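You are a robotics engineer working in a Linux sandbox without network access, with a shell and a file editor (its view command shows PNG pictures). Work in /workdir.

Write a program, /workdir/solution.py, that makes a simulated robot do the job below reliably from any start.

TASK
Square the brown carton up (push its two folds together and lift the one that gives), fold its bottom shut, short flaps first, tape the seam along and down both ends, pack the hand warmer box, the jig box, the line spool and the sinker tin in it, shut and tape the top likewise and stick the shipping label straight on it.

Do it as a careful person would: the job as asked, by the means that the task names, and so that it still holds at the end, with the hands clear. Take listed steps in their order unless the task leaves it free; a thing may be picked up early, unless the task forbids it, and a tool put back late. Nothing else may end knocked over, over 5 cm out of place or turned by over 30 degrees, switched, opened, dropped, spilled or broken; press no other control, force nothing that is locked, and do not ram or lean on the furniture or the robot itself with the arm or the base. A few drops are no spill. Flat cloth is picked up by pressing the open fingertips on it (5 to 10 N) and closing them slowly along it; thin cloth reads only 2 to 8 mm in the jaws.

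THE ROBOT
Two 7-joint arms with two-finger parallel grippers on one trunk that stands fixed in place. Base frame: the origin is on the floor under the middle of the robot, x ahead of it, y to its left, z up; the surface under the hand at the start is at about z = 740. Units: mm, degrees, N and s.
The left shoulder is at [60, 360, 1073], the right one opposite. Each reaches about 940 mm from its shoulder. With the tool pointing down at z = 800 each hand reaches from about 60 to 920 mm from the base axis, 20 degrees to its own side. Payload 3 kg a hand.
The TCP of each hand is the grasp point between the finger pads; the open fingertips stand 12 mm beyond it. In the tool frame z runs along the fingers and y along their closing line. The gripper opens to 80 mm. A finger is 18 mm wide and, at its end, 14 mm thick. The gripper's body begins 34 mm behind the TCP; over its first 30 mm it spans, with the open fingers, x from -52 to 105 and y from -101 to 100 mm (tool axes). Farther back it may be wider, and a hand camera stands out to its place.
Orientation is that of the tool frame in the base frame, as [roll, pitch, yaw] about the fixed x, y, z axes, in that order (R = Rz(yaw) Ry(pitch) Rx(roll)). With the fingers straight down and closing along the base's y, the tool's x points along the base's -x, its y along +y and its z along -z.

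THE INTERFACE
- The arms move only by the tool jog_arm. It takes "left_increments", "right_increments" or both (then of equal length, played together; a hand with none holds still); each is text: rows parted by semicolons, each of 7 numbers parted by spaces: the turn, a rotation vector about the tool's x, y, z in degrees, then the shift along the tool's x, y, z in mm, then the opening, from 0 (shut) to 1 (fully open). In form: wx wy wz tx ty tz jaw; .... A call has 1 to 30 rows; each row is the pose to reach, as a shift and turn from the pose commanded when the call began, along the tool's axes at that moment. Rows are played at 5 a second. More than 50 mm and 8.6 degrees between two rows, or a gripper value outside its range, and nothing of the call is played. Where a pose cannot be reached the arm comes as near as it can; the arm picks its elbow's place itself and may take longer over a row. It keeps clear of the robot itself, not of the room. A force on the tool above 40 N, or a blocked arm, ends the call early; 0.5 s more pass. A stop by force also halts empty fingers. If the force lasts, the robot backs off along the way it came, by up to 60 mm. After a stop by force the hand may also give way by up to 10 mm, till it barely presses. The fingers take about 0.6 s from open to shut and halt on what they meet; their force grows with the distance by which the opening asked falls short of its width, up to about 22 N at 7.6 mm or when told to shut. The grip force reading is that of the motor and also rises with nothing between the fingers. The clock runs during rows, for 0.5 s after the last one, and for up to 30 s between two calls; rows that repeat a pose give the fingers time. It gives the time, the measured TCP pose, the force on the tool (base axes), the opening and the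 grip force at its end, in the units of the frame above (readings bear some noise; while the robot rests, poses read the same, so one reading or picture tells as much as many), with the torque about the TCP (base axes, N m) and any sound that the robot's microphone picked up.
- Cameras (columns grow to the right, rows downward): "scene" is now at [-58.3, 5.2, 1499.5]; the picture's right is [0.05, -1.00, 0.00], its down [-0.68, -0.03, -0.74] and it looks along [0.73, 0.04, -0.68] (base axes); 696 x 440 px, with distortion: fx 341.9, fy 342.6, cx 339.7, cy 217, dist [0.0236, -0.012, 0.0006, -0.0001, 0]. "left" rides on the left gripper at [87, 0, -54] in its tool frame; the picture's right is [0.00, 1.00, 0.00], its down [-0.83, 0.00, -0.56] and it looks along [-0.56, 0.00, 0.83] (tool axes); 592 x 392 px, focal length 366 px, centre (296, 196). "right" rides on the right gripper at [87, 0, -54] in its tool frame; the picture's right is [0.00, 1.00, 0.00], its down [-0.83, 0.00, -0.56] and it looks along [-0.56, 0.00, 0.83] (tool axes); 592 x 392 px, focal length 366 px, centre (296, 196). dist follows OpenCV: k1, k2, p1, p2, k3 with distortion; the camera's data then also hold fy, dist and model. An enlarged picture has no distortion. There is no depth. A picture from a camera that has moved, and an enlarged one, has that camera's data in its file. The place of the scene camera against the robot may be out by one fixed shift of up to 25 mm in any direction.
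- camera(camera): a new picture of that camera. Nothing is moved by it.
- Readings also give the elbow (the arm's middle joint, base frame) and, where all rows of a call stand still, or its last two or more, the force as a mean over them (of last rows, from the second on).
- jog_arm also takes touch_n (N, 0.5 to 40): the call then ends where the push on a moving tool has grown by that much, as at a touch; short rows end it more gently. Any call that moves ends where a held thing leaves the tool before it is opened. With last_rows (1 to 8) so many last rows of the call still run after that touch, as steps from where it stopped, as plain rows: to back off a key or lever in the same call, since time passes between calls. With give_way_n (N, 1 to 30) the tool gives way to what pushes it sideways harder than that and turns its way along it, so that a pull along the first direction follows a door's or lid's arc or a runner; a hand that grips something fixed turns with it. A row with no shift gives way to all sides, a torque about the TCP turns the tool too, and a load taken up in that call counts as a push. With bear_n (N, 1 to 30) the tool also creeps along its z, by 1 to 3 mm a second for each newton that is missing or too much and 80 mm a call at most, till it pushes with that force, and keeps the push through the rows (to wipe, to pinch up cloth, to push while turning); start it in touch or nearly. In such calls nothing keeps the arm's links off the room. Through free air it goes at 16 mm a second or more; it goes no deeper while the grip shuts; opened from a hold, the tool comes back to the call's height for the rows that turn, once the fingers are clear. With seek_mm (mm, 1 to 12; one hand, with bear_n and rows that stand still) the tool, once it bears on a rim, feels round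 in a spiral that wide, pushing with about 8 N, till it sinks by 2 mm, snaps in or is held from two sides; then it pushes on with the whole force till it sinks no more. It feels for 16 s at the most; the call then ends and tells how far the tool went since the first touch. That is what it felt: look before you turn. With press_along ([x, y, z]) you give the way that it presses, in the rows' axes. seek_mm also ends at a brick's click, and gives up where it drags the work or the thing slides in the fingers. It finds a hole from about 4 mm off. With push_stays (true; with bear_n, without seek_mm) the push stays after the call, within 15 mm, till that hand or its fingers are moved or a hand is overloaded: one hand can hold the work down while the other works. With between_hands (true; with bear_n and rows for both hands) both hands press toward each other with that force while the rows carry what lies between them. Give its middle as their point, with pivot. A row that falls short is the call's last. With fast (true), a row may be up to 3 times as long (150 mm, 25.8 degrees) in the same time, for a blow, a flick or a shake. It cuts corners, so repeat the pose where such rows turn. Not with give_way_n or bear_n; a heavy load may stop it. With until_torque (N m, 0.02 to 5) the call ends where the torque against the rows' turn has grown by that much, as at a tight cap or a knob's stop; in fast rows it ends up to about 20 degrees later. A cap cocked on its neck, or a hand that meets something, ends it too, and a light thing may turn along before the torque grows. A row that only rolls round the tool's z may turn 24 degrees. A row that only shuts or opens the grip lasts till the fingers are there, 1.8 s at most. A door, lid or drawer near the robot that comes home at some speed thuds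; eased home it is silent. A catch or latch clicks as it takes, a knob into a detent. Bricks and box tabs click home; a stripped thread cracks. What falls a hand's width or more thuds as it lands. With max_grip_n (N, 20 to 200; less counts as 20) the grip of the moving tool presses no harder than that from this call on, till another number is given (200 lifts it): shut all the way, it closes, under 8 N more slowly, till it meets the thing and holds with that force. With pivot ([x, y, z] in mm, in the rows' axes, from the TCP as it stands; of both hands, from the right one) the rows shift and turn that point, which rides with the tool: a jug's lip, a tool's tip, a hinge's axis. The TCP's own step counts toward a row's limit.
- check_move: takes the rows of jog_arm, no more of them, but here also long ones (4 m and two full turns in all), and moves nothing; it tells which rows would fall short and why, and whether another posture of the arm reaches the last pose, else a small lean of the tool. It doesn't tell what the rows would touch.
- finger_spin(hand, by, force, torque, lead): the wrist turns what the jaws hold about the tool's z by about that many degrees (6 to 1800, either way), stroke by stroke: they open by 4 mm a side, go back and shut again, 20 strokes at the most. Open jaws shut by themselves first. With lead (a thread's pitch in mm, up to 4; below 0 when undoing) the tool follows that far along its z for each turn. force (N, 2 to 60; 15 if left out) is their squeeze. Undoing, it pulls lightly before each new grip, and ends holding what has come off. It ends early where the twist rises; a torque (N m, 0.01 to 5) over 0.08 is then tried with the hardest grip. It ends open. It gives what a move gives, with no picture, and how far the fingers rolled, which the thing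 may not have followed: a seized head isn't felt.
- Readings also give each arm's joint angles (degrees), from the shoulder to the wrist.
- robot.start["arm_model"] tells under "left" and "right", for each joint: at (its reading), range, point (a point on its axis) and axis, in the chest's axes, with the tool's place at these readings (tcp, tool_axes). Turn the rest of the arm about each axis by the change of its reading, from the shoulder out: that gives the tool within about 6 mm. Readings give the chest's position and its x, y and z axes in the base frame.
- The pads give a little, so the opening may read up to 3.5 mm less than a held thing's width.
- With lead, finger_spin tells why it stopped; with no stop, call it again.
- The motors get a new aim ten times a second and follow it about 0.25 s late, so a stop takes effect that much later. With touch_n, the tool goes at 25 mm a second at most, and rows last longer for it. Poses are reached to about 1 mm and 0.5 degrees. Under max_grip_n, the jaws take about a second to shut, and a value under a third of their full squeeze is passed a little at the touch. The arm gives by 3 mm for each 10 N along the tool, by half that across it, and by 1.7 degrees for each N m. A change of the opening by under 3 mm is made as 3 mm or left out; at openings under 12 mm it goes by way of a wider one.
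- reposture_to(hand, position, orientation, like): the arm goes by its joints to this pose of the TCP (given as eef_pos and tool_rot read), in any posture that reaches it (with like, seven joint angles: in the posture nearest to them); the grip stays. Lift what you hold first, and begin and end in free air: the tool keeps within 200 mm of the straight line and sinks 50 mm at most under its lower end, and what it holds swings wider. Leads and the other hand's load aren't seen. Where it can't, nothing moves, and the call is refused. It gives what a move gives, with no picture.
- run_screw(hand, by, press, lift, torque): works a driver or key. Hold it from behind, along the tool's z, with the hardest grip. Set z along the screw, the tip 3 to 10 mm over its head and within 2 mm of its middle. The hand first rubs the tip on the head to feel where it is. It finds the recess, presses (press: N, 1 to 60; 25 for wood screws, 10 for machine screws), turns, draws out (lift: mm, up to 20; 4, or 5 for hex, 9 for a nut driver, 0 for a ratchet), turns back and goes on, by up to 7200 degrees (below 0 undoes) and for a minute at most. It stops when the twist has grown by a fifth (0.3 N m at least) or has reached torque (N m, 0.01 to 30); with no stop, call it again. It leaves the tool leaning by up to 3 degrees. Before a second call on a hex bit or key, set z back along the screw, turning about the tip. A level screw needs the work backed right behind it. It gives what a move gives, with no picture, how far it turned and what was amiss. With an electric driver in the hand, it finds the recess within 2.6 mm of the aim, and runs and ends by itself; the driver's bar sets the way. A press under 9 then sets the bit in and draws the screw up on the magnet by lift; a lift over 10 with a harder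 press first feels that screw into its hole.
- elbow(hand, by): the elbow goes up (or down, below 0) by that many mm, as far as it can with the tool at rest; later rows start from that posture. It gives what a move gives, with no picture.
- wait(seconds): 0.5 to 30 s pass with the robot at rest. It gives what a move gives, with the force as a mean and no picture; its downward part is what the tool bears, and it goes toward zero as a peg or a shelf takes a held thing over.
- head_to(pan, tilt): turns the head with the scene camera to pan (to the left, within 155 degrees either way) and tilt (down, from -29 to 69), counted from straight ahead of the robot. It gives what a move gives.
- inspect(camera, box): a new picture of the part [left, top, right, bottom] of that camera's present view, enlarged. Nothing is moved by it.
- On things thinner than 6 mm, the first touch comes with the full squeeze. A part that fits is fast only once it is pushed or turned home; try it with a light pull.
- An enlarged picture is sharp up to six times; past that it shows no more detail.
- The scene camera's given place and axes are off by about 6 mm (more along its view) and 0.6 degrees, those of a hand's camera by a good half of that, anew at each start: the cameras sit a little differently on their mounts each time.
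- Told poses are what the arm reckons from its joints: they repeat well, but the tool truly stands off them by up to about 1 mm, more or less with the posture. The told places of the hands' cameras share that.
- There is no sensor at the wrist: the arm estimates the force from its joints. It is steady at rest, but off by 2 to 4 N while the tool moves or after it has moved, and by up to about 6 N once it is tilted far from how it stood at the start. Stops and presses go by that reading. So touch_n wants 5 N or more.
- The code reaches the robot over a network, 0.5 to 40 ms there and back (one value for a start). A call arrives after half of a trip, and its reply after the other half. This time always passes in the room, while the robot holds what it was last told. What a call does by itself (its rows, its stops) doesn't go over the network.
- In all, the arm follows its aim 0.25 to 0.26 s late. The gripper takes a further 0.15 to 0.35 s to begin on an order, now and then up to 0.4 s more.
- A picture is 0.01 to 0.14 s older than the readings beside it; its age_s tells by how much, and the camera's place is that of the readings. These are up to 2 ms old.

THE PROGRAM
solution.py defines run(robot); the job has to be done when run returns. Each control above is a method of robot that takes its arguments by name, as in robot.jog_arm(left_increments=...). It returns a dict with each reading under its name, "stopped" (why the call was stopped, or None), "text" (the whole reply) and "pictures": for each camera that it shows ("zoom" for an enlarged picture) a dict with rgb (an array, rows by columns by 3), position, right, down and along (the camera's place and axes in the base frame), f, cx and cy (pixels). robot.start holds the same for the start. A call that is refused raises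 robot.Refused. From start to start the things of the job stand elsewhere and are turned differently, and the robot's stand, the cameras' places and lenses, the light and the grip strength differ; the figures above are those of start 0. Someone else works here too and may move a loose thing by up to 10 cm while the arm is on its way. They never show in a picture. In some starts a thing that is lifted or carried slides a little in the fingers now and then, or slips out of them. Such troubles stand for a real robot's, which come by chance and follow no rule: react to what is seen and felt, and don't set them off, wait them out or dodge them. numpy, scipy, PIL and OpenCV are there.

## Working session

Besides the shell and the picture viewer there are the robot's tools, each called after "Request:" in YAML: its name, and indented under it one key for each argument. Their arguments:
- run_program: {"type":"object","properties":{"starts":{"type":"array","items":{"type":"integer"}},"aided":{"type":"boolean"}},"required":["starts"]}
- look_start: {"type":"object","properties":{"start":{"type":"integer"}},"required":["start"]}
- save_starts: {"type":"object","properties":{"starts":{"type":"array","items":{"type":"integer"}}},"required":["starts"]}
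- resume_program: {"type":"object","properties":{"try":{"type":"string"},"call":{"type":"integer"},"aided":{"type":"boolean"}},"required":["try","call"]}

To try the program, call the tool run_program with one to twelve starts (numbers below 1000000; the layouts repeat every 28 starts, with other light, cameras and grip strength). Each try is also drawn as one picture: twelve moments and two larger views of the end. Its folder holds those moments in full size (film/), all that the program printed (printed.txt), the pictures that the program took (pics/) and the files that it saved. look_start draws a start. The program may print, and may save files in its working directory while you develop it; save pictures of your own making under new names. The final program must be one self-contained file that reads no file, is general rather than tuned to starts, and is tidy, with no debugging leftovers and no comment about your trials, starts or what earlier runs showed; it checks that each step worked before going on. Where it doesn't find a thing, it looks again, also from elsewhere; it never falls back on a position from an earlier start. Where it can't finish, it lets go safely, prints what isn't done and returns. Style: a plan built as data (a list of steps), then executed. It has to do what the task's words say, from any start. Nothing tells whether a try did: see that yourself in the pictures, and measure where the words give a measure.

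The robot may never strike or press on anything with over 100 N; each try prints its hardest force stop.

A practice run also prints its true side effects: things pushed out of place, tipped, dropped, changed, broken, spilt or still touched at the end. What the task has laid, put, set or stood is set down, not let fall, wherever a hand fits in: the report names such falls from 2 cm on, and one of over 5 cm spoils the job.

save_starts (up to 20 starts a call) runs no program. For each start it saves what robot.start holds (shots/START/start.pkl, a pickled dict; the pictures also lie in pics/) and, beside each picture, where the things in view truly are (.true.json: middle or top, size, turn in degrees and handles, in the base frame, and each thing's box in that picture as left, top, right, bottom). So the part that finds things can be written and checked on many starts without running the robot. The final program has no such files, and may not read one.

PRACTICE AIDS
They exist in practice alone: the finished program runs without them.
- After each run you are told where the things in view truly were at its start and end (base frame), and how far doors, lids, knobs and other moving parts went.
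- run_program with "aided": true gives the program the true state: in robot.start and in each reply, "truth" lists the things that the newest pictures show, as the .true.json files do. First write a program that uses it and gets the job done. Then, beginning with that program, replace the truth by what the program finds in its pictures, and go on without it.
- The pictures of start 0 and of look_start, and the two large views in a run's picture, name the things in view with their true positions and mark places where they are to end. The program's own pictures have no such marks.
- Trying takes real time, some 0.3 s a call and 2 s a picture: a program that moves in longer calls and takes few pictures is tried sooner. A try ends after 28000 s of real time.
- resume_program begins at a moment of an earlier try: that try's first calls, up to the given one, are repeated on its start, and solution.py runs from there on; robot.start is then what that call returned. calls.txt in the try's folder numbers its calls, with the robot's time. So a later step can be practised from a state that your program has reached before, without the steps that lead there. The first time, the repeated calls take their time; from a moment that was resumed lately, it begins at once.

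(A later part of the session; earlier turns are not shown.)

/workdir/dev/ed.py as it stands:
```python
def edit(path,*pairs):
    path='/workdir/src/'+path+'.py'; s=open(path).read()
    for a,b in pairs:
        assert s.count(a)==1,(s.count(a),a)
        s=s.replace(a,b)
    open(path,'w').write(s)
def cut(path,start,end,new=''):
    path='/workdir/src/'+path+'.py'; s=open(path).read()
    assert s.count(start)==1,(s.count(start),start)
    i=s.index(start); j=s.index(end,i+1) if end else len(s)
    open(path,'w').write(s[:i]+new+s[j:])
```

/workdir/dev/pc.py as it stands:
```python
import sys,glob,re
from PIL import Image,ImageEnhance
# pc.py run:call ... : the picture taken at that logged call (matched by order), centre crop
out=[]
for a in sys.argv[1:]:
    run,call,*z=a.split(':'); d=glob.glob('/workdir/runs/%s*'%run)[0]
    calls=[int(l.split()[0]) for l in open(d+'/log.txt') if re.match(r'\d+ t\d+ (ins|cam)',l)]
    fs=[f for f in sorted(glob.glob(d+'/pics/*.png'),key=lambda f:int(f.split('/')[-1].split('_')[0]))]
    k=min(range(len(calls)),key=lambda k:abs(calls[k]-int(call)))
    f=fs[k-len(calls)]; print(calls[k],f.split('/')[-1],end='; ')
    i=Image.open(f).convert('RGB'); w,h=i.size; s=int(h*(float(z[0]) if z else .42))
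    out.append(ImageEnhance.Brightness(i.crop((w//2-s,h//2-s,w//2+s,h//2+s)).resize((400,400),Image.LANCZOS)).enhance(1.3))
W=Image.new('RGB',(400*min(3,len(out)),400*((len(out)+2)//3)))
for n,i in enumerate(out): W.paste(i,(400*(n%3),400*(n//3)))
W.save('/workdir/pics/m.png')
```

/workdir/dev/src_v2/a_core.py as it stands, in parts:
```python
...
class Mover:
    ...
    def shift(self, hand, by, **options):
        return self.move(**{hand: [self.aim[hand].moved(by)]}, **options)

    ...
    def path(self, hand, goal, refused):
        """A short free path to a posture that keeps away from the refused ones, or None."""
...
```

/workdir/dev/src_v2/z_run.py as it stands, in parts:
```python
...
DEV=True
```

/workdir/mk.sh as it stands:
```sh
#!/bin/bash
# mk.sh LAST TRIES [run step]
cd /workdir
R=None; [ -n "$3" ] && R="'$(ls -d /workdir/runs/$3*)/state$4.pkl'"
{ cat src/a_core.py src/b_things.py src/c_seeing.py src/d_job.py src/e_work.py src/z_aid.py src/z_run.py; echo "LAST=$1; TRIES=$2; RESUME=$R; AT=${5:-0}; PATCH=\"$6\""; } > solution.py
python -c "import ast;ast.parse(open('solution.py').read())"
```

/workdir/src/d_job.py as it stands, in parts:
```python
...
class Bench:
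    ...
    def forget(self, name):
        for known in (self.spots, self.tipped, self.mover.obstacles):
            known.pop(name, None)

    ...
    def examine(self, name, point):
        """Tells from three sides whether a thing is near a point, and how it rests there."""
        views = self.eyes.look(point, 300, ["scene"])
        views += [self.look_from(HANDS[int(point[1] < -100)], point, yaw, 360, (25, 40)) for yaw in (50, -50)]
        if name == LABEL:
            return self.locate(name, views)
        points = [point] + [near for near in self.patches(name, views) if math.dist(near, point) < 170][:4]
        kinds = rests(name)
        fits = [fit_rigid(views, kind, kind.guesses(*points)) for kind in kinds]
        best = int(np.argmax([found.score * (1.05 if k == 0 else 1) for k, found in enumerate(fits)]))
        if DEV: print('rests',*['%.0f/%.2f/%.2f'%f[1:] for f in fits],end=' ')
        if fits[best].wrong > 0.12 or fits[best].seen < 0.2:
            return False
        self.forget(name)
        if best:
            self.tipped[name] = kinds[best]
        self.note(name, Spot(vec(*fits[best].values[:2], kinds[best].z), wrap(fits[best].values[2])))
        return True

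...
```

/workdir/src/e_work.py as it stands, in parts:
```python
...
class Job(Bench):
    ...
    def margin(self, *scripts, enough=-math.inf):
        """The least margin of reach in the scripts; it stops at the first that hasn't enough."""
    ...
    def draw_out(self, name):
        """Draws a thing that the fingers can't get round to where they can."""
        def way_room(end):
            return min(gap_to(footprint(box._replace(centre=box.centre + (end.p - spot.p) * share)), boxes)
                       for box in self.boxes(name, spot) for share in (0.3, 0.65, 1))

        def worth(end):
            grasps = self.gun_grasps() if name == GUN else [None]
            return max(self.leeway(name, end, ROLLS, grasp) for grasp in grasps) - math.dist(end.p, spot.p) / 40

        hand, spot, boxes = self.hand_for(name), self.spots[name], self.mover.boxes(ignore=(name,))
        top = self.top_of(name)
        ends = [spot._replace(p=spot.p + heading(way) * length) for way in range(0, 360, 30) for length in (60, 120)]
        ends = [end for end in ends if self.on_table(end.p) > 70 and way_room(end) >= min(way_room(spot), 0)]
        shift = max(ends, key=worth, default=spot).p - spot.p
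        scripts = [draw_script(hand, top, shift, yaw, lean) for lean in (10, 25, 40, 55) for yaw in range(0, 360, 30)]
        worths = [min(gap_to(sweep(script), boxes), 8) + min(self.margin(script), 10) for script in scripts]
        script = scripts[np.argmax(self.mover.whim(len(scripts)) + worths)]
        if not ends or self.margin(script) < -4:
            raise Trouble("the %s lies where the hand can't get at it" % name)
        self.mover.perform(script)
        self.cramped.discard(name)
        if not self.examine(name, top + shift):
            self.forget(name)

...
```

```bash
cd /workdir && cut -c1-200 runs/086_start60/log.txt | head -50; python dev/pc.py 086_start60:562 086_start60:563 086_start60:564 2>&1 | tail -3; ls runs/086_start60/pics | tail
```

```text
# STEP 17 tape the top
559 t940 rep l q11,-6,2,124,8,52,-55 d0 | L 591,224,1094 F1,0,0 g48 R 847,-395,1042 F-1,-2,2 g40 | 
560 t942 rep l q5,-31,-13,132,13,74,-80 d1 | L 466,383,1199 F1,-2,1 g48 R 847,-396,1042 F2,1,3 g40 | 
561 t944 rep r q-32,25,30,102,-49,31,37 d0 | L 466,383,1199 F1,-0,1 g48 R 789,-435,1041 F2,2,1 g40 | 
562 t946 rep r q-19,7,12,111,-30,46,-4 d1 | L 466,383,1198 F1,-0,1 g48 R 695,-486,1107 F1,2,1 g40 | 
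563 t947 rep r q-5,-11,-7,119,-11,61,-45 d0 | L 466,383,1198 F1,-1,2 g48 R 577,-499,1170 F1,2,0 g40 | 
564 t949 rep r q8,-29,-25,128,8,77,-86 d0 | L 466,383,1198 F1,-2,2 g48 R 466,-463,1199 F2,-0,1 g40 | 
565 t0 ins {'camera': 'scene', 'box': [231, 145, 426, 295]} |  | 2.95 times; it has an f, cx and cy of its own
566 t0 ins {'camera': 'left', 'box': [118, 67, 473, 341]} |  | 1.43 times; it has an f, cx and cy of its own
567 t0 ins {'camera': 'right', 'box': [100, 47, 473, 333]} |  | 1.37 times; it has an f, cx and cy of its own
# fit 107251 0.92 0.000
#   C 628 -62 121 90 54 90 58 90 err [-0.1 -0.1] -0.3 in=628,-61,748/-59
568 t0 ins {'camera': 'scene', 'box': [199, 95, 515, 338]} |  | 1.82 times; it has an f, cx and cy of its own
# SEEN shipping label [-1.8 -0.1  0. ] -0.4
# SEEN shipping label [-1.5  0.1  0. ] -0.5
# TROUBLE the tape gun lies where the hand can't get at it
569 t0 ins {'camera': 'scene', 'box': [231, 145, 426, 295]} |  | 2.95 times; it has an f, cx and cy of its own
570 t0 ins {'camera': 'left', 'box': [118, 67, 473, 341]} |  | 1.43 times; it has an f, cx and cy of its own
571 t0 ins {'camera': 'right', 'box': [100, 47, 473, 333]} |  | 1.37 times; it has an f, cx and cy of its own
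# fit 107311 0.92 0.000
#   C 628 -62 121 90 54 91 58 91 err [-0.2 -0.2] -0.3 in=628,-61,748/-59
572 t0 ins {'camera': 'scene', 'box': [199, 95, 515, 338]} |  | 1.82 times; it has an f, cx and cy of its own
# SEEN shipping label [-2.1 -0.   0. ] -0.3
# SEEN shipping label [-1.5  0.1  0. ] -0.5
# TROUBLE the tape gun lies where the hand can't get at it
573 t0 ins {'camera': 'scene', 'box': [231, 145, 426, 295]} |  | 2.95 times; it has an f, cx and cy of its own
574 t0 ins {'camera': 'left', 'box': [118, 67, 473, 341]} |  | 1.43 times; it has an f, cx and cy of its own
575 t0 ins {'camera': 'right', 'box': [100, 47, 473, 333]} |  | 1.37 times; it has an f, cx and cy of its own
# fit 107293 0.92 0.000
#   C 628 -62 121 90 54 92 58 91 err [-0.3 -0.2] -0.3 in=628,-61,748/-59
576 t0 ins {'camera': 'scene', 'box': [199, 95, 515, 338]} |  | 1.82 times; it has an f, cx and cy of its own
# SEEN shipping label [-2.  -0.1  0. ] 0.1
# SEEN shipping label [-1.5  0.1  0. ] -0.5
# TROUBLE the tape gun lies where the hand can't get at it
577 t0 ins {'camera': 'scene', 'box': [231, 145, 426, 295]} |  | 2.95 times; it has an f, cx and cy of its own
578 t0 ins {'camera': 'left', 'box': [118, 67, 473, 341]} |  | 1.43 times; it has an f, cx and cy of its own
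579 t0 ins {'camera': 'right', 'box': [100, 47, 473, 333]} |  | 1.37 times; it has an f, cx and cy of its own
# fit 107348 0.92 0.000
#   C 628 -62 121 89 54 94 58 93 err [-0.1 -0.2] -0.3 in=628,-61,748/-59
580 t0 ins {'camera': 'scene', 'box': [199, 95, 515, 338]} |  | 1.82 times; it has an f, cx and cy of its own
# SEEN shipping label [-1.8  0.1  0. ] -0.2
# SEEN shipping label [-1.5  0.1  0. ] -0.5
# TROUBLE the tape gun lies where the hand can't get at it
581 t0 ins {'camera': 'scene', 'box': [231, 145, 426, 295]} |  | 2.95 times; it has an f, cx and cy of its own
582 t0 ins {'camera': 'left', 'box': [118, 67, 473, 341]} |  | 1.43 times; it has an f, cx and cy of its own
583 t0 ins {'camera': 'right', 'box': [100, 47, 473, 333]} |  | 1.37 times; it has an f, cx and cy of its own
# fit 107297 0.92 0.000
#   C 628 -62 121 90 54 93 58 94 err [-0.3 -0.3] -0.3 in=628,-61,748/-59
584 t0 ins {'camera': 'scene', 'box': [199, 95, 515, 338]} |  | 1.82 times; it has an f, cx and cy of its own
# SEEN shipping label [-1.9  0.1  0. ] -0.3
565 617_zoom.png; 565 617_zoom.png; 565 617_zoom.png; 644_zoom.json
644_zoom.png
645_zoom.json
645_zoom.png
646_zoom.json
646_zoom.png
647_zoom.json
647_zoom.png
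648_zoom.json
648_zoom.png
```

```bash
cd /workdir && python - <<'E'
import sys; sys.path.insert(0,'dev')
from ed import *
edit('e_work',('''        if not ends or self.margin(script) < -4:
            raise''','''        if DEV: print('draw',spot.p.round(),round(spot.yaw),top.round(),shift.round(),len(ends),round(max(worths)),round(self.margin(script)))
        if not ends or self.margin(script) < -4:
            self.forget(name)
            raise'''))
E
./mk.sh 99 8 085_start60 17 558 "job.forget(GUN); job.gun_at_home=False"
```

```text
(no output)
```

Request:
resume_program:
  try: "085_start60"
  call: 558
  aided: true

```text
start 60: the program ran to its end; ended at 1111 s after 136 calls; force stops 0; side effects: hand warmer box was let fall 2 cm into its place; jig box was let fall 2 cm into its place; sinker tin was let fall 3 cm into its place; picture: runs/087_start60/film.png
truly, at the start (base frame, mm): brown carton middle [700.0, -225.0, 742.0], turned -90.0 degrees; hand warmer box middle [580.0, 122.0, 757.0], turned 11.0 degrees; brown carton inside top [655.0, -225.0, 818.0], turned -90.0 degrees; jig box middle [649.0, -49.0, 753.0], turned -124.0 degrees; line spool middle [784.0, 137.0, 752.0], turned 129.0 degrees; sinker tin middle [675.0, 191.0, 754.0], turned 10.0 degrees; shipping label middle [839.0, -30.0, 815.0], turned -77.0 degrees; brown carton back bottom flap middle [611.0, -375.0, 751.0], turned to 0.0 degrees (shut 90.0, open 0.0); brown carton front bottom flap middle [611.0, -225.0, 742.0], turned to 0.0 degrees (shut 90.0, open 0.0); brown carton left bottom flap middle [615.0, -200.0, 748.0], turned to 0.0 degrees (shut 90.0, open 0.0); brown carton back wall middle [700.0, -375.0, 751.0], turned to 178.0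 degrees (shut 90.0, open 0.0); brown carton left wall middle [700.0, -200.0, 748.0], turned to 2.0 degrees (shut 90.0, open 0.0); brown carton back top flap middle [789.0, -375.0, 751.0], turned to 0.0 degrees (shut 90.0, open 0.0); brown carton left top flap middle [785.0, -200.0, 748.0], turned to 0.0 degrees (shut 90.0, open 0.0); brown carton front top flap middle [789.0, -225.0, 742.0], turned to 0.0 degrees (shut 90.0, open 0.0); blue tape gun middle [808.0, -571.0, 769.0], turned 33.0 degrees
truly, at the end (base frame, mm): brown carton middle [694.0, -22.0, 792.0], turned -59.0 degrees; jig box middle [649.0, -124.0, 760.0], turned -134.0 degrees; shipping label middle [839.0, -30.0, 815.0], turned -77.0 degrees; blue tape gun middle [948.0, -467.0, 789.0], turned 70.0 degrees; leaflet middle [1112.0, -328.0, 873.0], turned -89.0 degrees; brown carton right wall middle [681.0, -149.0, 792.0], turned to 89.2 degrees (shut 90.0, open 0.0); brown carton right top flap middle [661.0, -117.0, 841.0], turned to 87.7 degrees (shut 90.0, open 0.0); brown carton back top flap middle [589.0, -87.0, 866.0], turned to 53.1 degrees (shut 90.0, open 0.0); brown carton right bottom flap middle [661.0, -117.0, 745.0], turned to 89.7 degrees (shut 90.0, open 0.0); brown carton front top flap middle [668.0, -37.0, 866.0], turned to 52.5 degrees (shut 90.0, open 0.0)
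truly, parts that move: brown carton back bottom flap turns from 90 (shut) to 0 (open) degrees: 0 at the start, 0 to 90 on the way, 90 at the end; brown carton front bottom flap turns from 90 (shut) to 0 (open) degrees: 0 at the start, 0 to 0 on the way, 0 at the end; brown carton left bottom flap turns from 90 (shut) to 0 (open) degrees: 0 at the start, 0 to 0 on the way, 0 at the end; brown carton back wall turns from 90 (shut) to 0 (open) degrees: 178 at the start, 90.8 to 178 on the way, 90.8 at the end; brown carton left wall turns from 90 (shut) to 0 (open) degrees: 2 at the start, 2 to 89.2 on the way, 89.2 at the end; brown carton back top flap turns from 90 (shut) to 0 (open) degrees: 0 at the start, 0 to 53.1 on the way, 53.1 at the end; brown carton left top flap turns from 90 (shut) to 0 (open) degrees: 0 at the start, 0 to 87.7 on the way, 87.7 at the end; brown carton front top flap turns from 90 (shut) to 0 (open) degrees: 0 at the start, 0 to 52.5 on the way, 52.5 at the end
rests 19657/0.80/0.05 20115/0.84/0.02 20010/0.70/0.03 17214/0.74/0.09 draw [ 945. -441.  769.] 104 [ 929. -407.  792.] [-120.    0.    0.] 14 18 12
tape the top: a hand ran into something
   at #580
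draw [ 945. -441.  769.] 104 [ 929. -407.  792.] [-120.    0.    0.] 14 18 12
tape the top: a hand ran into something
   at #593
draw [ 945. -441.  769.] 104 [ 929. -407.  792.] [-120.    0.    0.] 14 18 12
rests 13571/0.47/0.00 15978/0.58/0.02 15878/0.51/0.01 16812/0.53/0.01 draw [ 979. -459.  768.] 67 [1000. -428.  797.] [-104.   60.    0.] 24 -197 -205
tape the top: the tape gun lies where the hand can't get at it
   at #617
rests 24150/0.90/0.01 22154/0.85/0.06 18273/0.81/0.02 25833/0.86/0.04 draw [ 977. -463.  768.] 67 [ 998. -431.  797.] [-104.  -60.    0.] 24 -162 -170
tape the top: the tape gun lies where the hand can't get at it
   at #633
rests 24096/0.90/0.01 22188/0.85/0.06 18321/0.81/0.01 25673/0.86/0.04 draw [ 977. -463.  768.] 67 [ 998. -432.  797.] [-120.    0.    0.] 24 -264 -272
tape the top: the tape gun lies where the hand can't get at it
   at #648
rests 24156/0.90/0.01 22235/0.85/0.06 18257/0.81/0.01 25633/0.86/0.04 draw [ 977. -463.  768.] 67 [ 998. -432.  797.] [-104.   60.    0.] 24 -163 -171
tape the top: the tape gun lies where the hand can't get at it
   at #663
rests 24173/0.90/0.01 22367/0.85/0.06 18264/0.82/0.01 25867/0.86/0.04 draw [ 977. -463.  768.] 67 [ 998. -432.  797.] [-104.   60.    0.] 24 -246 -263
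tape the top: the tape gun lies where the hand can't get at it
   at #679
rests 24177/0.90/0.01 22422/0.85/0.06 18377/0.82/0.01 25917/0.86/0.04 draw [ 977. -462.  768.] 67 [ 998. -431.  797.] [-104.   60.    0.] 24 -166 -174
tape the top: the tape gun lies where the hand can't get at it
   at #694
```

```bash
cd /workdir && grep -n "cam {" runs/087_start60/log.txt | head -8 | cut -c1-80; python dev/pc.py 087_start60:569 087_start60:571 087_start60:573 087_start60:614 087_start60:616 087_start60:693 2>&1 | tail -3
```

```text
20:573 t0 cam {'camera': 'right'} |  | taken
22:575 t0 cam {'camera': 'right'} |  | taken
78:614 t0 cam {'camera': 'right'} |  | taken
81:617 t0 cam {'camera': 'right'} |  | taken
100:630 t0 cam {'camera': 'right'} |  | taken
103:633 t0 cam {'camera': 'right'} |  | taken
121:645 t0 cam {'camera': 'right'} |  | taken
124:648 t0 cam {'camera': 'right'} |  | taken
569 622_zoom.png; 570 623_zoom.png; 573 626_right.png; 614 668_right.png; 617 671_right.png; 694 750_right.png; 
```

View /workdir/runs/087_start60/film.png

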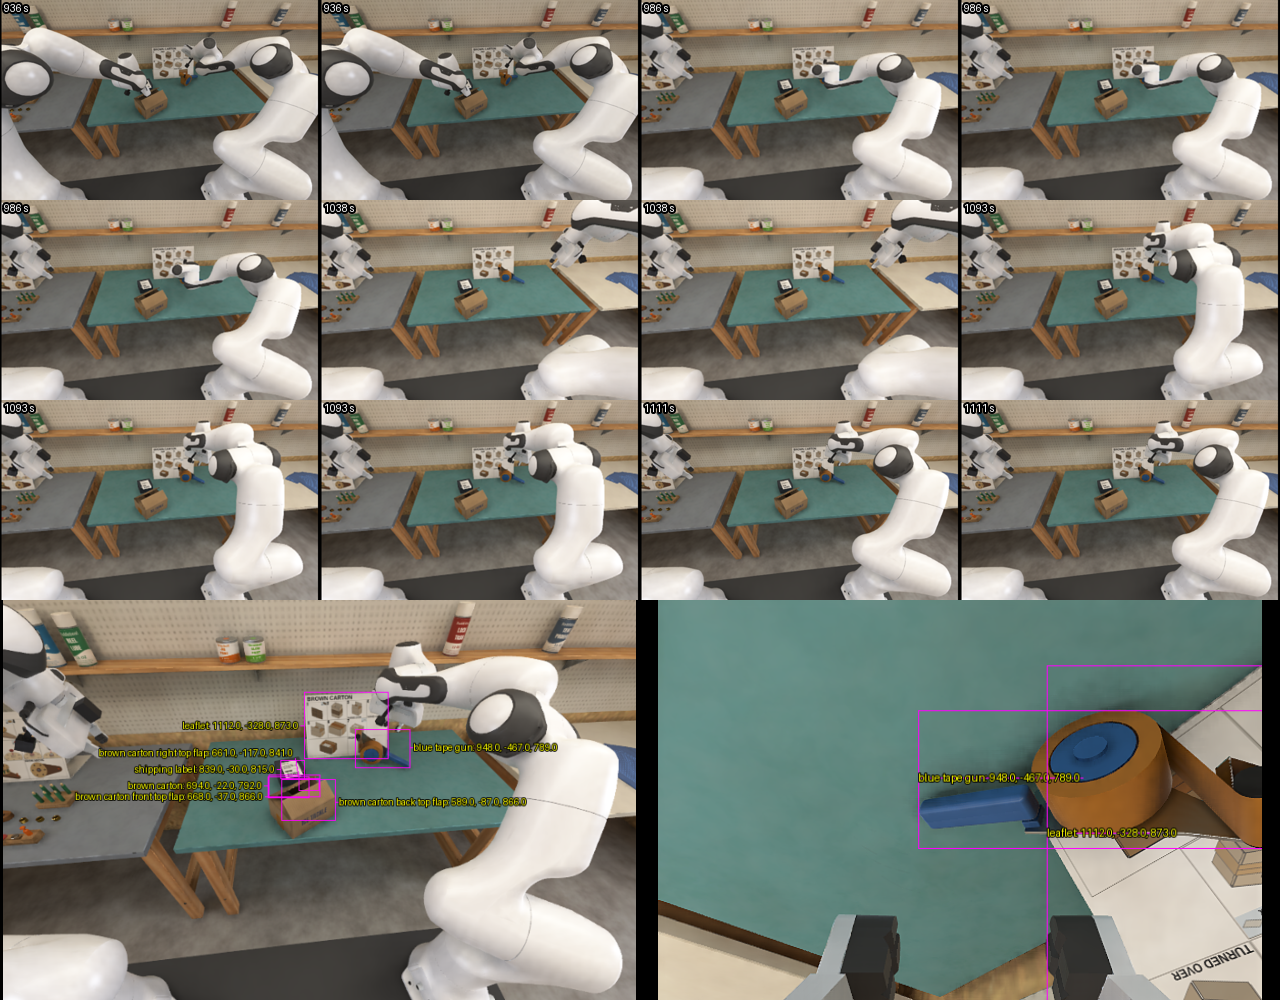

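```bash
cd /workdir && python - <<'E'
import sys; sys.path.insert(0,'dev')
from ed import *
edit('d_job',('''        best = int(np.argmax([found.score * (1.05 if k == 0 else 1) for k, found in enumerate(fits)]))
''','''        best = int(np.argmax([found.score * (1 - 2 * found.wrong + 0.03 * (k == 0)) for k, found in enumerate(fits)]))
'''))
E
./mk.sh 99 8 085_start60 17 558 "job.forget(GUN); job.gun_at_home=False"
```

```text
(no output)
```

Request:
resume_program:
  try: "085_start60"
  call: 558
  aided: true

```text
start 60: the program ran to its end; ended at 1418 s after 284 calls; force stops 0; side effects: sinker tin was let fall 3 cm into its place; picture: runs/088_start60/film.png
truly, at the start (base frame, mm): brown carton middle [700.0, -225.0, 742.0], turned -90.0 degrees; hand warmer box middle [580.0, 122.0, 757.0], turned 11.0 degrees; brown carton inside top [655.0, -225.0, 818.0], turned -90.0 degrees; jig box middle [649.0, -49.0, 753.0], turned -124.0 degrees; line spool middle [784.0, 137.0, 752.0], turned 129.0 degrees; sinker tin middle [675.0, 191.0, 754.0], turned 10.0 degrees; shipping label middle [839.0, -30.0, 815.0], turned -77.0 degrees; brown carton back bottom flap middle [611.0, -375.0, 751.0], turned to 0.0 degrees (shut 90.0, open 0.0); brown carton front bottom flap middle [611.0, -225.0, 742.0], turned to 0.0 degrees (shut 90.0, open 0.0); brown carton left bottom flap middle [615.0, -200.0, 748.0], turned to 0.0 degrees (shut 90.0, open 0.0); brown carton back wall middle [700.0, -375.0, 751.0], turned to 178.0 degrees (shut 90.0, open 0.0); brown carton left wall middle [700.0, -200.0, 748.0], turned to 2.0 degrees (shut 90.0, open 0.0); brown carton back top flap middle [789.0, -375.0, 751.0], turned to 0.0 degrees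 (shut 90.0, open 0.0); brown carton left top flap middle [785.0, -200.0, 748.0], turned to 0.0 degrees (shut 90.0, open 0.0); brown carton front top flap middle [789.0, -225.0, 742.0], turned to 0.0 degrees (shut 90.0, open 0.0); blue tape gun middle [808.0, -571.0, 769.0], turned 33.0 degrees
truly, at the end (base frame, mm): brown carton middle [684.0, 223.0, 792.0], turned -111.0 degrees; jig box middle [577.0, 195.0, 760.0], turned 174.0 degrees; shipping label middle [589.0, 267.0, 845.0], turned -21.0 degrees; brown carton back top flap middle [576.0, 263.0, 843.0], turned to 90.1 degrees (shut 90.0, open 0.0); brown carton left top flap middle [635.0, 309.0, 839.0], turned to 89.9 degrees (shut 90.0, open 0.0); brown carton front top flap middle [649.0, 237.0, 843.0], turned to 90.2 degrees (shut 90.0, open 0.0); brown carton right top flap middle [589.0, 190.0, 839.0], turned to 89.9 degrees (shut 90.0, open 0.0); brown carton back wall middle [540.0, 276.0, 792.0], turned to 90.8 degrees (shut 90.0, open 0.0); brown carton left wall middle [648.0, 345.0, 792.0], turned to 89.2 degrees (shut 90.0, open 0.0)
truly, parts that move: brown carton back bottom flap turns from 90 (shut) to 0 (open) degrees: 0 at the start, 0 to 90 on the way, 90 at the end; brown carton front bottom flap turns from 90 (shut) to 0 (open) degrees: 0 at the start, 0 to 0 on the way, 0 at the end; brown carton left bottom flap turns from 90 (shut) to 0 (open) degrees: 0 at the start, 0 to 0 on the way, 0 at the end; brown carton back wall turns from 90 (shut) to 0 (open) degrees: 178 at the start, 90.8 to 178 on the way, 90.8 at the end; brown carton left wall turns from 90 (shut) to 0 (open) degrees: 2 at the start, 2 to 89.2 on the way, 89.2 at the end; brown carton back top flap turns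 from 90 (shut) to 0 (open) degrees: 0 at the start, 0 to 90.3 on the way, 90.1 at the end; brown carton left top flap turns from 90 (shut) to 0 (open) degrees: 0 at the start, 0 to 90.2 on the way, 89.9 at the end; brown carton front top flap turns from 90 (shut) to 0 (open) degrees: 0 at the start, 0 to 90.3 on the way, 90.2 at the end
rests 19533/0.80/0.05 19972/0.83/0.02 19934/0.69/0.03 17109/0.75/0.09 topple [-inf   1.]
rests 5307/0.31/0.06 4129/0.27/0.10 5173/0.29/0.09 12692/0.61/0.00 draw [ 873. -492.  768.] 143 [ 848. -463.  797.] [-120.    0.    0.] 17 18 12
rests 4561/0.35/0.11 4385/0.36/0.12 1577/0.30/0.21 12944/0.67/0.00 drift 2 -0.2 -1.6 -0.3 0.1 -0.7 -0.7 -0.9 -9.0 -0.2 cccoff 0/47 -2/48 17@558 snap; label [ 28.8   9.6   0.5 -14.1] 0.67 0.01 stuck (array([3.5, 3.6]), np.float64(-0.2)) 18@728; 19@841;
```

```bash
cd /workdir && ./mk.sh 99 8
```

```text
(no output)
```

Request:
run_program:
  starts: [68,69,70,71,72,73,74,75,76,77,78,79]
  aided: true

```text
start 68: the program ran to its end; ended at 1069 s after 623 calls; force stops 0; side effects: hand warmer box was let fall 2 cm into its place; sinker tin was let fall 2 cm into its place; picture: runs/089_start68/film.png
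truly, at the start (base frame, mm): brown carton middle [700.0, -175.0, 742.0], turned -90.0 degrees; hand warmer box middle [683.0, 18.0, 757.0], turned -171.0 degrees; brown carton inside top [655.0, -175.0, 818.0], turned -90.0 degrees; jig box middle [566.0, -10.0, 753.0], turned -88.0 degrees; line spool middle [615.0, 132.0, 752.0], turned 141.0 degrees; sinker tin middle [811.0, 192.0, 754.0], turned 108.0 degrees; shipping label middle [871.0, 37.0, 815.0], turned -123.0 degrees; brown carton back bottom flap middle [611.0, -325.0, 751.0], turned to 0.0 degrees (shut 90.0, open 0.0); brown carton front bottom flap middle [611.0, -175.0, 742.0], turned to 0.0 degrees (shut 90.0, open 0.0); brown carton back wall middle [700.0, -325.0, 751.0], turned to 178.0 degrees (shut 90.0, open 0.0); brown carton left bottom flap middle [615.0, -150.0, 748.0], turned to 0.0 degrees (shut 90.0, open 0.0); brown carton left wall middle [700.0, -150.0, 748.0], turned to 2.0 degrees (shut 90.0, open 0.0); brown carton back top flap middle [789.0, -325.0, 751.0], turned to 0.0 degrees (shut 90.0, open 0.0); brown carton front top flap middle [789.0, -175.0, 742.0], turned to 0.0 degrees (shut 90.0, open 0.0); brown carton left top flap middle [785.0, -150.0, 748.0], turned to 0.0 degrees (shut 90.0, open 0.0); label feeder middle [893.0, 22.0, 777.0], turned -123.0 degrees
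truly, at the end (base frame, mm): brown carton middle [695.0, -24.0, 792.0], turned -61.0 degrees; shipping label middle [651.0, -44.0, 845.0], turned -152.0 degrees
truly, parts that move: brown carton back bottom flap turns from 90 (shut) to 0 (open) degrees: 0 at the start, -2.9 to 90.3 on the way, 90 at the end; brown carton front bottom flap turns from 90 (shut) to 0 (open) degrees: 0 at the start, 0 to 90.3 on the way, 90 at the end; brown carton back wall turns from 90 (shut) to 0 (open) degrees: 178 at the start, 45 to 178 on the way, 90.6 at the end; brown carton left bottom flap turns from 90 (shut) to 0 (open) degrees: 0 at the start, 0 to 141.4 on the way, 89.7 at the end; brown carton left wall turns from 90 (shut) to 0 (open) degrees: 2 at the start, 2 to 135.1 on the way, 89.4 at the end; brown carton back top flap turns from 90 (shut) to 0 (open) degrees: 0 at the start, -86.8 to 90.3 on the way, 90.1 at the end; brown carton front top flap turns from 90 (shut) to 0 (open) degrees: 0 at the start, -84.8 to 90.3 on the way, 90.3 at the end; brown carton left top flap turns from 90 (shut) to 0 (open) degrees: 0 at the start, -80.1 to 138.7 on the way, 90 at the end
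0@0; 1@31 [630. -60.] 120; 2@31; 3@125; 4@146; 5@166; drift 1 0.2 -1.8 -0.0 -0.2 -1.2 -0.8 -0.9 -9.4 -1.8 cccoff 2/48 1/47 6@179 snap; 7@254; 8@281; 9@302; 10@320; 11@336; 12@366; 13@395; 14@425; 15@456; 16@474; drift 2 -0.6 -1.5 0.1 -0.1 -1.2 -1.1 -0.8 -10.0 -0.6 ccccoff 2/48 2/48 17@488 snap; label [11.7 -0.9 -0.3  8.7] 0.67 0.02 stuck (array([-2.7,  2.4]), np.float64(-0.6)) 18@569; 19@622;

start 69: the program ran to its end; ended at 1020 s after 598 calls; force stops 0; side effects: line spool was let fall 3 cm into its place; picture: runs/089_start69/film.png
truly, at the start (base frame, mm): brown carton middle [700.0, -125.0, 742.0], turned -90.0 degrees; hand warmer box middle [728.0, 46.0, 757.0], turned -140.0 degrees; brown carton inside top [655.0, -125.0, 818.0], turned -90.0 degrees; jig box middle [605.0, 95.0, 753.0], turned -9.0 degrees; line spool middle [735.0, 255.0, 752.0], turned 15.0 degrees; sinker tin middle [602.0, 243.0, 754.0], turned 167.0 degrees; shipping label middle [833.0, 136.0, 815.0], turned -96.0 degrees; brown carton back bottom flap middle [611.0, -275.0, 751.0], turned to 0.0 degrees (shut 90.0, open 0.0); brown carton front bottom flap middle [611.0, -125.0, 742.0], turned to 0.0 degrees (shut 90.0, open 0.0); brown carton right bottom flap middle [615.0, -300.0, 744.0], turned to -0.0 degrees (shut 90.0, open 0.0); brown carton left bottom flap middle [615.0, -100.0, 748.0], turned to 0.0 degrees (shut 90.0, open 0.0); brown carton back wall middle [700.0, -275.0, 751.0], turned to 178.0 degrees (shut 90.0, open 0.0); brown carton left wall middle [700.0, -100.0, 748.0], turned to 2.0 degrees (shut 90.0, open 0.0); brown carton back top flap middle [789.0, -275.0, 751.0], turned to 0.0 degrees (shut 90.0, open 0.0); brown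 carton left top flap middle [785.0, -100.0, 748.0], turned to 0.0 degrees (shut 90.0, open 0.0); brown carton front top flap middle [789.0, -125.0, 742.0], turned to 0.0 degrees (shut 90.0, open 0.0)
truly, at the end (base frame, mm): brown carton middle [700.0, -22.0, 792.0], turned -62.0 degrees; shipping label middle [657.0, -43.0, 845.0], turned -153.0 degrees
truly, parts that move: brown carton back bottom flap turns from 90 (shut) to 0 (open) degrees: 0 at the start, -2.9 to 90.3 on the way, 90 at the end; brown carton front bottom flap turns from 90 (shut) to 0 (open) degrees: 0 at the start, 0 to 90.3 on the way, 90 at the end; brown carton right bottom flap turns from 90 (shut) to 0 (open) degrees: -0 at the start, -0 to 142.8 on the way, 89.7 at the end; brown carton left bottom flap turns from 90 (shut) to 0 (open) degrees: 0 at the start, 0 to 142.7 on the way, 89.7 at the end; brown carton back wall turns from 90 (shut) to 0 (open) degrees: 178 at the start, 45 to 178 on the way, 90.5 at the end; brown carton left wall turns from 90 (shut) to 0 (open) degrees: 2 at the start, 2 to 135.1 on the way, 89.5 at the end; brown carton back top flap turns from 90 (shut) to 0 (open) degrees: 0 at the start, -86.7 to 90.3 on the way, 90 at the end; brown carton left top flap turns from 90 (shut) to 0 (open) degrees: 0 at the start, -80.4 to 138.6 on the way, 89.9 at the end
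0@0; 1@32 [630. -60.] 120; 2@32; 3@93; 4@114; 5@134; drift 0 0.5 -1.0 -0.1 -0.1 -0.8 -0.4 -0.2 -8.3 -0.4 cccctape the bottom: stopped in row 4 (right hand): the held thing left the tool; the commanded pose is now the measured one
   at #207
rests 23017/0.89/0.00 13508/0.64/0.11 10517/0.65/0.17 18722/0.76/0.05 off -1/47 -3/47 off -1/47 -3/47 6@147 snap; 7@241; 8@268; 9@289; 10@307; 11@322; 12@354; 13@384; 14@413; 15@446; 16@463; drift 0 1.4 -1.2 -0.0 0.2 -0.8 -0.3 0.0 -7.8 -0.3 cccoff -0/48 -1/47 17@476 snap; label [ 5.7 -0.7  0.2 10.4] 0.69 0.02 stuck (array([-2.3,  1.3]), np.float64(-0.4)) 18@550; 19@597;

start 70: the program ran to its end; ended at 1109 s after 666 calls; force stops 0; side effects: hand warmer box was let fall 2 cm into its place; jig box was let fall 2 cm into its place; sinker tin was let fall 3 cm into its place; picture: runs/089_start70/film.png
truly, at the start (base frame, mm): brown carton middle [698.0, -166.0, 742.0], turned -85.0 degrees; hand warmer box middle [609.0, 2.0, 757.0], turned 73.0 degrees; brown carton inside top [654.0, -171.0, 818.0], turned -85.0 degrees; jig box middle [492.0, 48.0, 753.0], turned -170.0 degrees; line spool middle [489.0, 226.0, 752.0], turned -120.0 degrees; sinker tin middle [618.0, 207.0, 754.0], turned 88.0 degrees; shipping label middle [720.0, 108.0, 815.0], turned -112.0 degrees; brown carton left bottom flap middle [611.0, -149.0, 748.0], turned to 0.0 degrees (shut 90.0, open 0.0); brown carton front bottom flap middle [610.0, -175.0, 742.0], turned to 0.0 degrees (shut 90.0, open 0.0); brown carton back bottom flap middle [624.0, -324.0, 751.0], turned to 0.0 degrees (shut 90.0, open 0.0); brown carton left wall middle [696.0, -141.0, 748.0], turned to 2.0 degrees (shut 90.0, open 0.0); brown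 carton back wall middle [712.0, -316.0, 751.0], turned to 178.0 degrees (shut 90.0, open 0.0); brown carton left top flap middle [780.0, -133.0, 748.0], turned to 0.0 degrees (shut 90.0, open 0.0); brown carton front top flap middle [787.0, -158.0, 742.0], turned to 0.0 degrees (shut 90.0, open 0.0); label feeder middle [744.0, 98.0, 777.0], turned -112.0 degrees; brown carton back top flap middle [801.0, -307.0, 751.0], turned to 0.0 degrees (shut 90.0, open 0.0)
truly, at the end (base frame, mm): brown carton middle [663.0, -19.0, 792.0], turned -63.0 degrees; shipping label middle [621.0, -38.0, 845.0], turned -154.0 degrees
truly, parts that move: brown carton left bottom flap turns from 90 (shut) to 0 (open) degrees: 0 at the start, 0 to 142.5 on the way, 89.7 at the end; brown carton front bottom flap turns from 90 (shut) to 0 (open) degrees: 0 at the start, 0 to 90.3 on the way, 90 at the end; brown carton back bottom flap turns from 90 (shut) to 0 (open) degrees: 0 at the start, -2.9 to 90.3 on the way, 90 at the end; brown carton left wall turns from 90 (shut) to 0 (open) degrees: 2 at the start, 2 to 135.1 on the way, 89.5 at the end; brown carton back wall turns from 90 (shut) to 0 (open) degrees: 178 at the start, 45 to 178 on the way, 90.5 at the end; brown carton left top flap turns from 90 (shut) to 0 (open) degrees: 0 at the start, -81.1 to 138.6 on the way, 90 at the end; brown carton front top flap turns from 90 (shut) to 0 (open) degrees: 0 at the start, -84.9 to 90.3 on the way, 90.3 at the end; brown carton back top flap turns from 90 (shut) to 0 (open) degrees: 0 at the start, -87.9 to 90.3 on the way, 90.1 at the end
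0@0; 1@32 [590. -60.] 118; 2@32; 3@154; 4@175; 5@195; drift 1 2.0 -0.9 -0.1 0.2 -1.0 -0.4 -0.1 -7.2 -0.6 ccccoff 0/47 -3/47 6@208 snap; 7@279; 8@305; 9@326; 10@342; pack the hand warmer box: stopped in row 4 (left hand): the held thing left the tool; the commanded pose is now the measured one
   at #366
rests 8162/0.59/0.00 6454/0.62/0.02 3539/0.50/0.16 11@356; 12@422; 13@452; 14@481; 15@514; 16@532; drift 1 1.3 -0.4 -0.2 -0.0 -0.5 -0.5 -0.2 -6.3 -0.3 cccoff -2/48 -2/48 17@545 snap; label [ 7.8  1.1 -0.3  8.3] 0.68 0.0 stuck (array([-0.9,  2.7]), np.float64(0.3)) 18@618; 19@665;

start 71: the program ran to its end; ended at 1072 s after 621 calls; force stops 0; side effects: hand warmer box was let fall 2 cm into its place; jig box was let fall 2 cm into its place; line spool was let fall 2 cm into its place; sinker tin was let fall 2 cm into its place; picture: runs/089_start71/film.png
truly, at the start (base frame, mm): brown carton middle [700.0, -125.0, 742.0], turned -90.0 degrees; hand warmer box middle [614.0, 36.0, 757.0], turned -102.0 degrees; brown carton inside top [655.0, -125.0, 818.0], turned -90.0 degrees; jig box middle [608.0, 190.0, 753.0], turned -160.0 degrees; line spool middle [590.0, 301.0, 752.0], turned -114.0 degrees; sinker tin middle [768.0, 291.0, 754.0], turned 5.0 degrees; shipping label middle [840.0, 55.0, 815.0], turned -66.0 degrees; brown carton back bottom flap middle [611.0, -275.0, 751.0], turned to 0.0 degrees (shut 90.0, open 0.0); brown carton right bottom flap middle [615.0, -300.0, 744.0], turned to -0.0 degrees (shut 90.0, open 0.0); brown carton back wall middle [700.0, -275.0, 751.0], turned to 178.0 degrees (shut 90.0, open 0.0); brown carton front bottom flap middle [611.0, -125.0, 742.0], turned to 0.0 degrees (shut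 90.0, open 0.0); brown carton back top flap middle [789.0, -275.0, 751.0], turned to 0.0 degrees (shut 90.0, open 0.0); brown carton left bottom flap middle [615.0, -100.0, 748.0], turned to 0.0 degrees (shut 90.0, open 0.0); brown carton left wall middle [700.0, -100.0, 748.0], turned to 2.0 degrees (shut 90.0, open 0.0); brown carton front top flap middle [789.0, -125.0, 742.0], turned to 0.0 degrees (shut 90.0, open 0.0); brown carton left top flap middle [785.0, -100.0, 748.0], turned to 0.0 degrees (shut 90.0, open 0.0)
truly, at the end (base frame, mm): brown carton middle [775.0, -140.0, 792.0], turned -60.0 degrees; shipping label middle [737.0, -166.0, 845.0], turned -151.0 degrees
truly, parts that move: brown carton back bottom flap turns from 90 (shut) to 0 (open) degrees: 0 at the start, -2.9 to 90.3 on the way, 90 at the end; brown carton right bottom flap turns from 90 (shut) to 0 (open) degrees: -0 at the start, -0 to 139.6 on the way, 89.7 at the end; brown carton back wall turns from 90 (shut) to 0 (open) degrees: 178 at the start, 45 to 178 on the way, 90.3 at the end; brown carton front bottom flap turns from 90 (shut) to 0 (open) degrees: 0 at the start, 0 to 90.3 on the way, 90 at the end; brown carton back top flap turns from 90 (shut) to 0 (open) degrees: 0 at the start, -87.5 to 90.3 on the way, 90 at the end; brown carton left bottom flap turns from 90 (shut) to 0 (open) degrees: 0 at the start, 0 to 139.3 on the way, 89.7 at the end; brown carton left wall turns from 90 (shut) to 0 (open) degrees: 2 at the start, 2 to 135.1 on the way, 89.7 at the end; brown carton front top flap turns from 90 (shut) to 0 (open) degrees: 0 at the start, -84.5 to 90.3 on the way, 90.2 at the end
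0@0; 1@31 [630. -60.] 120; 2@31; 3@111; 4@132; 5@152; drift 3 -0.9 climb -0.9 0.1 -0.1 -1.2 -0.6 -0.7 -8.2 -0.6 cccoff -1/47 -2/47 6@165 snap; 7@242; 8@269; 9@290; 10@308; 11@322; 12@353; 13@382; 14@413; 15@444; 16@461; drift 3 -0.2 0.9 -0.0 0.1 -1.0 -0.5 -0.3 -8.0 -0.5 cccoff -1/47 -2/47 17@474 snap; label [ 4.  -2.6 -0.6  6.3] 0.71 0.01 stuck (array([ 2.3, -1.5]), np.float64(0.1)) 18@551; 19@620;

start 72: the program ran to its end; ended at 1091 s after 642 calls; force stops 0; side effects: jig box was let fall 3 cm into its place; line spool was let fall 3 cm into its place; sinker tin was let fall 3 cm into its place; picture: runs/089_start72/film.png
truly, at the start (base frame, mm): brown carton middle [661.0, -128.0, 742.0], turned -94.0 degrees; hand warmer box middle [726.0, 51.0, 757.0], turned 23.0 degrees; brown carton inside top [617.0, -125.0, 818.0], turned -94.0 degrees; jig box middle [682.0, 162.0, 753.0], turned -63.0 degrees; line spool middle [579.0, 145.0, 752.0], turned -45.0 degrees; sinker tin middle [678.0, 290.0, 754.0], turned 6.0 degrees; shipping label middle [851.0, 142.0, 815.0], turned -108.0 degrees; brown carton back bottom flap middle [563.0, -271.0, 751.0], turned to 0.0 degrees (shut 90.0, open 0.0); brown carton back wall middle [651.0, -277.0, 751.0], turned to 178.0 degrees (shut 90.0, open 0.0); brown carton right bottom flap middle [565.0, -297.0, 744.0], turned to -0.0 degrees (shut 90.0, open 0.0); brown carton front bottom flap middle [573.0, -122.0, 742.0], turned to 0.0 degrees (shut 90.0, open 0.0); brown carton left bottom flap middle [578.0, -97.0, 748.0], turned to 0.0 degrees (shut 90.0, open 0.0); brown carton left wall middle [663.0, -103.0, 748.0], turned to 2.0 degrees (shut 90.0, open 0.0); brown carton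 back top flap middle [740.0, -283.0, 751.0], turned to 0.0 degrees (shut 90.0, open 0.0); brown carton front top flap middle [750.0, -134.0, 742.0], turned to 0.0 degrees (shut 90.0, open 0.0); brown carton left top flap middle [748.0, -108.0, 748.0], turned to 0.0 degrees (shut 90.0, open 0.0)
truly, at the end (base frame, mm): brown carton middle [700.0, -24.0, 792.0], turned -61.0 degrees; shipping label middle [658.0, -46.0, 845.0], turned -151.0 degrees
truly, parts that move: brown carton back bottom flap turns from 90 (shut) to 0 (open) degrees: 0 at the start, -2.9 to 90.3 on the way, 90 at the end; brown carton back wall turns from 90 (shut) to 0 (open) degrees: 178 at the start, 45 to 178 on the way, 90.7 at the end; brown carton right bottom flap turns from 90 (shut) to 0 (open) degrees: -0 at the start, -0 to 145.7 on the way, 89.7 at the end; brown carton front bottom flap turns from 90 (shut) to 0 (open) degrees: 0 at the start, 0 to 90.3 on the way, 90 at the end; brown carton left bottom flap turns from 90 (shut) to 0 (open) degrees: 0 at the start, 0 to 145.4 on the way, 89.7 at the end; brown carton left wall turns from 90 (shut) to 0 (open) degrees: 2 at the start, 2 to 135.1 on the way, 89.3 at the end; brown carton back top flap turns from 90 (shut) to 0 (open) degrees: 0 at the start, -86.7 to 90.3 on the way, 90.1 at the end; brown carton front top flap turns from 90 (shut) to 0 (open) degrees: 0 at the start, -85 to 90.3 on the way, 90.2 at the end
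0@0; 1@32 [630. -60.] 120; 2@32; 3@110; 4@131; 5@151; drift 1 0.8 -0.5 0.1 0.0 -1.0 -0.2 -0.3 -6.8 0.0 ccccoff 1/47 0/48 6@164 snap; 7@243; 8@270; 9@291; 10@309; 11@325; 12@356; 13@386; pack the sinker tin: stopped (left hand): the held thing left the tool; the commanded pose is now the measured one
   at #427
rests 4937/0.75/0.00 3686/0.72/0.01 14@416 thud; 15@483; 16@501; drift 2 1.3 0.2 -0.0 0.1 -1.1 -0.4 0.0 -5.8 0.0 ccccoff 1/47 0/47 17@516 snap; label [ 7.9 -2.3 -0.2  5.9] 0.71 0.0 stuck (array([-0.4,  0.7]), np.float64(-0.5)) 18@595; 19@641;

start 73: the program ran to its end; ended at 1115 s after 674 calls; force stops 0; side effects: hand warmer box was let fall 2 cm into its place; line spool was let fall 2 cm into its place; picture: runs/089_start73/film.png
truly, at the start (base frame, mm): brown carton middle [650.0, -275.0, 742.0], turned -90.0 degrees; hand warmer box middle [680.0, 5.0, 757.0], turned -10.0 degrees; brown carton inside top [605.0, -275.0, 818.0], turned -90.0 degrees; jig box middle [527.0, -56.0, 753.0], turned -78.0 degrees; line spool middle [608.0, -93.0, 752.0], turned 11.0 degrees; sinker tin middle [553.0, 138.0, 754.0], turned -57.0 degrees; shipping label middle [824.0, -81.0, 815.0], turned -104.0 degrees; brown carton back bottom flap middle [561.0, -425.0, 751.0], turned to 0.0 degrees (shut 90.0, open 0.0); brown carton front bottom flap middle [561.0, -275.0, 742.0], turned to 0.0 degrees (shut 90.0, open 0.0); brown carton back wall middle [650.0, -425.0, 751.0], turned to 178.0 degrees (shut 90.0, open 0.0); brown carton left bottom flap middle [565.0, -250.0, 748.0], turned to 0.0 degrees (shut 90.0, open 0.0); brown carton left wall middle [650.0, -250.0, 748.0], turned to 2.0 degrees (shut 90.0, open 0.0); brown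 carton back top flap middle [739.0, -425.0, 751.0], turned to 0.0 degrees (shut 90.0, open 0.0); brown carton front top flap middle [739.0, -275.0, 742.0], turned to 0.0 degrees (shut 90.0, open 0.0); brown carton left top flap middle [735.0, -250.0, 748.0], turned to 0.0 degrees (shut 90.0, open 0.0); label feeder middle [849.0, -87.0, 777.0], turned -104.0 degrees
truly, at the end (base frame, mm): brown carton middle [678.0, -200.0, 792.0], turned -80.0 degrees; shipping label middle [634.0, -208.0, 845.0], turned -170.0 degrees; brown carton right top flap middle [612.0, -276.0, 839.0], turned to 89.9 degrees (shut 90.0, open 0.0); brown carton back top flap middle [564.0, -220.0, 843.0], turned to 90.0 degrees (shut 90.0, open 0.0)
truly, parts that move: brown carton back bottom flap turns from 90 (shut) to 0 (open) degrees: 0 at the start, -2.9 to 90.3 on the way, 90 at the end; brown carton front bottom flap turns from 90 (shut) to 0 (open) degrees: 0 at the start, 0 to 90.3 on the way, 90 at the end; brown carton back wall turns from 90 (shut) to 0 (open) degrees: 178 at the start, 45 to 178 on the way, 90.5 at the end; brown carton left bottom flap turns from 90 (shut) to 0 (open) degrees: 0 at the start, 0 to 145.8 on the way, 89.7 at the end; brown carton left wall turns from 90 (shut) to 0 (open) degrees: 2 at the start, 2 to 135.1 on the way, 89.5 at the end; brown carton back top flap turns from 90 (shut) to 0 (open) degrees: 0 at the start, -87.3 to 90.3 on the way, 90 at the end; brown carton front top flap turns from 90 (shut) to 0 (open) degrees: 0 at the start, -84.7 to 90.3 on the way, 90.2 at the end; brown carton left top flap turns from 90 (shut) to 0 (open) degrees: 0 at the start, -80.4 to 138.7 on the way, 89.9 at the end
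0@0; 1@31 [590. -60.] 118; square the carton up: stopped (left hand): the held thing left the tool; the commanded pose is now the measured one
   at #93
rests 7447/0.54/0.00 4939/0.57/0.09 2004/0.40/0.20 2@31 thud; 3@154; 4@175; 5@195; drift 0 -0.1 climb -0.4 -0.5 0.4 -1.0 -0.5 -0.2 -8.4 -0.6 ccccoff -0/48 -2/48 6@208 snap; 7@288; 8@315; 9@336; 10@352; 11@366; 12@399; 13@430; 14@463; 15@494; 16@512; drift 0 -0.7 climb -0.3 -0.2 0.2 -0.9 -1.0 -0.8 -8.4 -0.3 cccoff -1/47 -2/48 17@525 snap; label [6.4 0.9 0.3 9.3] 0.73 0.01 stuck (array([3.1, 1.3]), np.float64(0.3)) 18@604; 19@673;

start 74: the program ran to its end; ended at 1064 s after 625 calls; force stops 0; side effects: jig box was let fall 2 cm into its place; sinker tin was let fall 2 cm into its place; picture: runs/089_start74/film.png
truly, at the start (base frame, mm): hand warmer box middle [748.0, 114.0, 757.0], turned -139.0 degrees; brown carton inside top [532.0, -216.0, 818.0], turned -88.0 degrees; jig box middle [548.0, 1.0, 753.0], turned -70.0 degrees; line spool middle [508.0, 196.0, 752.0], turned -27.0 degrees; sinker tin middle [584.0, 105.0, 754.0], turned -165.0 degrees; shipping label middle [770.0, -32.0, 815.0], turned -81.0 degrees; brown carton left bottom flap middle [491.0, -192.0, 748.0], turned to 0.0 degrees (shut 90.0, open 0.0); label feeder middle [796.0, -28.0, 777.0], turned -81.0 degrees; brown carton front bottom flap middle [488.0, -218.0, 742.0], turned to 0.0 degrees (shut 90.0, open 0.0); brown carton left wall middle [576.0, -189.0, 748.0], turned to 2.0 degrees (shut 90.0, open 0.0); brown carton back bottom flap middle [494.0, -367.0, 751.0], turned to 0.0 degrees (shut 90.0, open 0.0); brown carton back wall middle [582.0, -364.0, 751.0], turned to 178.0 degrees (shut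 90.0, open 0.0); brown carton left top flap middle [661.0, -186.0, 748.0], turned to 0.0 degrees (shut 90.0, open 0.0); brown carton front top flap middle [666.0, -211.0, 742.0], turned to 0.0 degrees (shut 90.0, open 0.0); brown carton back top flap middle [671.0, -361.0, 751.0], turned to 0.0 degrees (shut 90.0, open 0.0)
truly, at the end (base frame, mm): brown carton middle [587.0, 115.0, 792.0], turned -70.0 degrees; shipping label middle [540.0, 102.0, 845.0], turned -160.0 degrees; brown carton left top flap middle [493.0, 149.0, 839.0], turned to 89.9 degrees (shut 90.0, open 0.0)
truly, parts that move: brown carton left bottom flap turns from 90 (shut) to 0 (open) degrees: 0 at the start, 0 to 143.3 on the way, 89.7 at the end; brown carton front bottom flap turns from 90 (shut) to 0 (open) degrees: 0 at the start, 0 to 90.3 on the way, 90 at the end; brown carton left wall turns from 90 (shut) to 0 (open) degrees: 2 at the start, 2 to 135.1 on the way, 89.6 at the end; brown carton back bottom flap turns from 90 (shut) to 0 (open) degrees: 0 at the start, -2.9 to 90.3 on the way, 90 at the end; brown carton back wall turns from 90 (shut) to 0 (open) degrees: 178 at the start, 45 to 178 on the way, 90.4 at the end; brown carton left top flap turns from 90 (shut) to 0 (open) degrees: 0 at the start, -80.8 to 138.7 on the way, 89.9 at the end; brown carton front top flap turns from 90 (shut) to 0 (open) degrees: 0 at the start, -85.4 to 90.3 on the way, 90.2 at the end; brown carton back top flap turns from 90 (shut) to 0 (open) degrees: 0 at the start, -86.8 to 90.3 on the way, 90 at the end
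0@0; 1@32 [580. -60.] 118; 2@32; 3@107; 4@128; 5@148; drift 2 2.2 -0.3 -0.1 0.2 -0.9 -0.6 0.0 -7.1 -0.4 ccccoff 0/47 -2/48 6@161 snap; 7@238; 8@265; 9@286; 10@303; 11@317; 12@348; 13@377; 14@407; 15@441; 16@459; drift 1 2.7 -0.7 0.2 0.2 -0.9 -0.5 -0.4 -6.6 -0.1 ccccoff -0/48 -1/47 17@473 snap; label [ 7.6 -2.5 -0.2  4.7] 0.68 0.02 stuck (array([-1.8,  2.3]), np.float64(0.4)) 18@553; 19@624;

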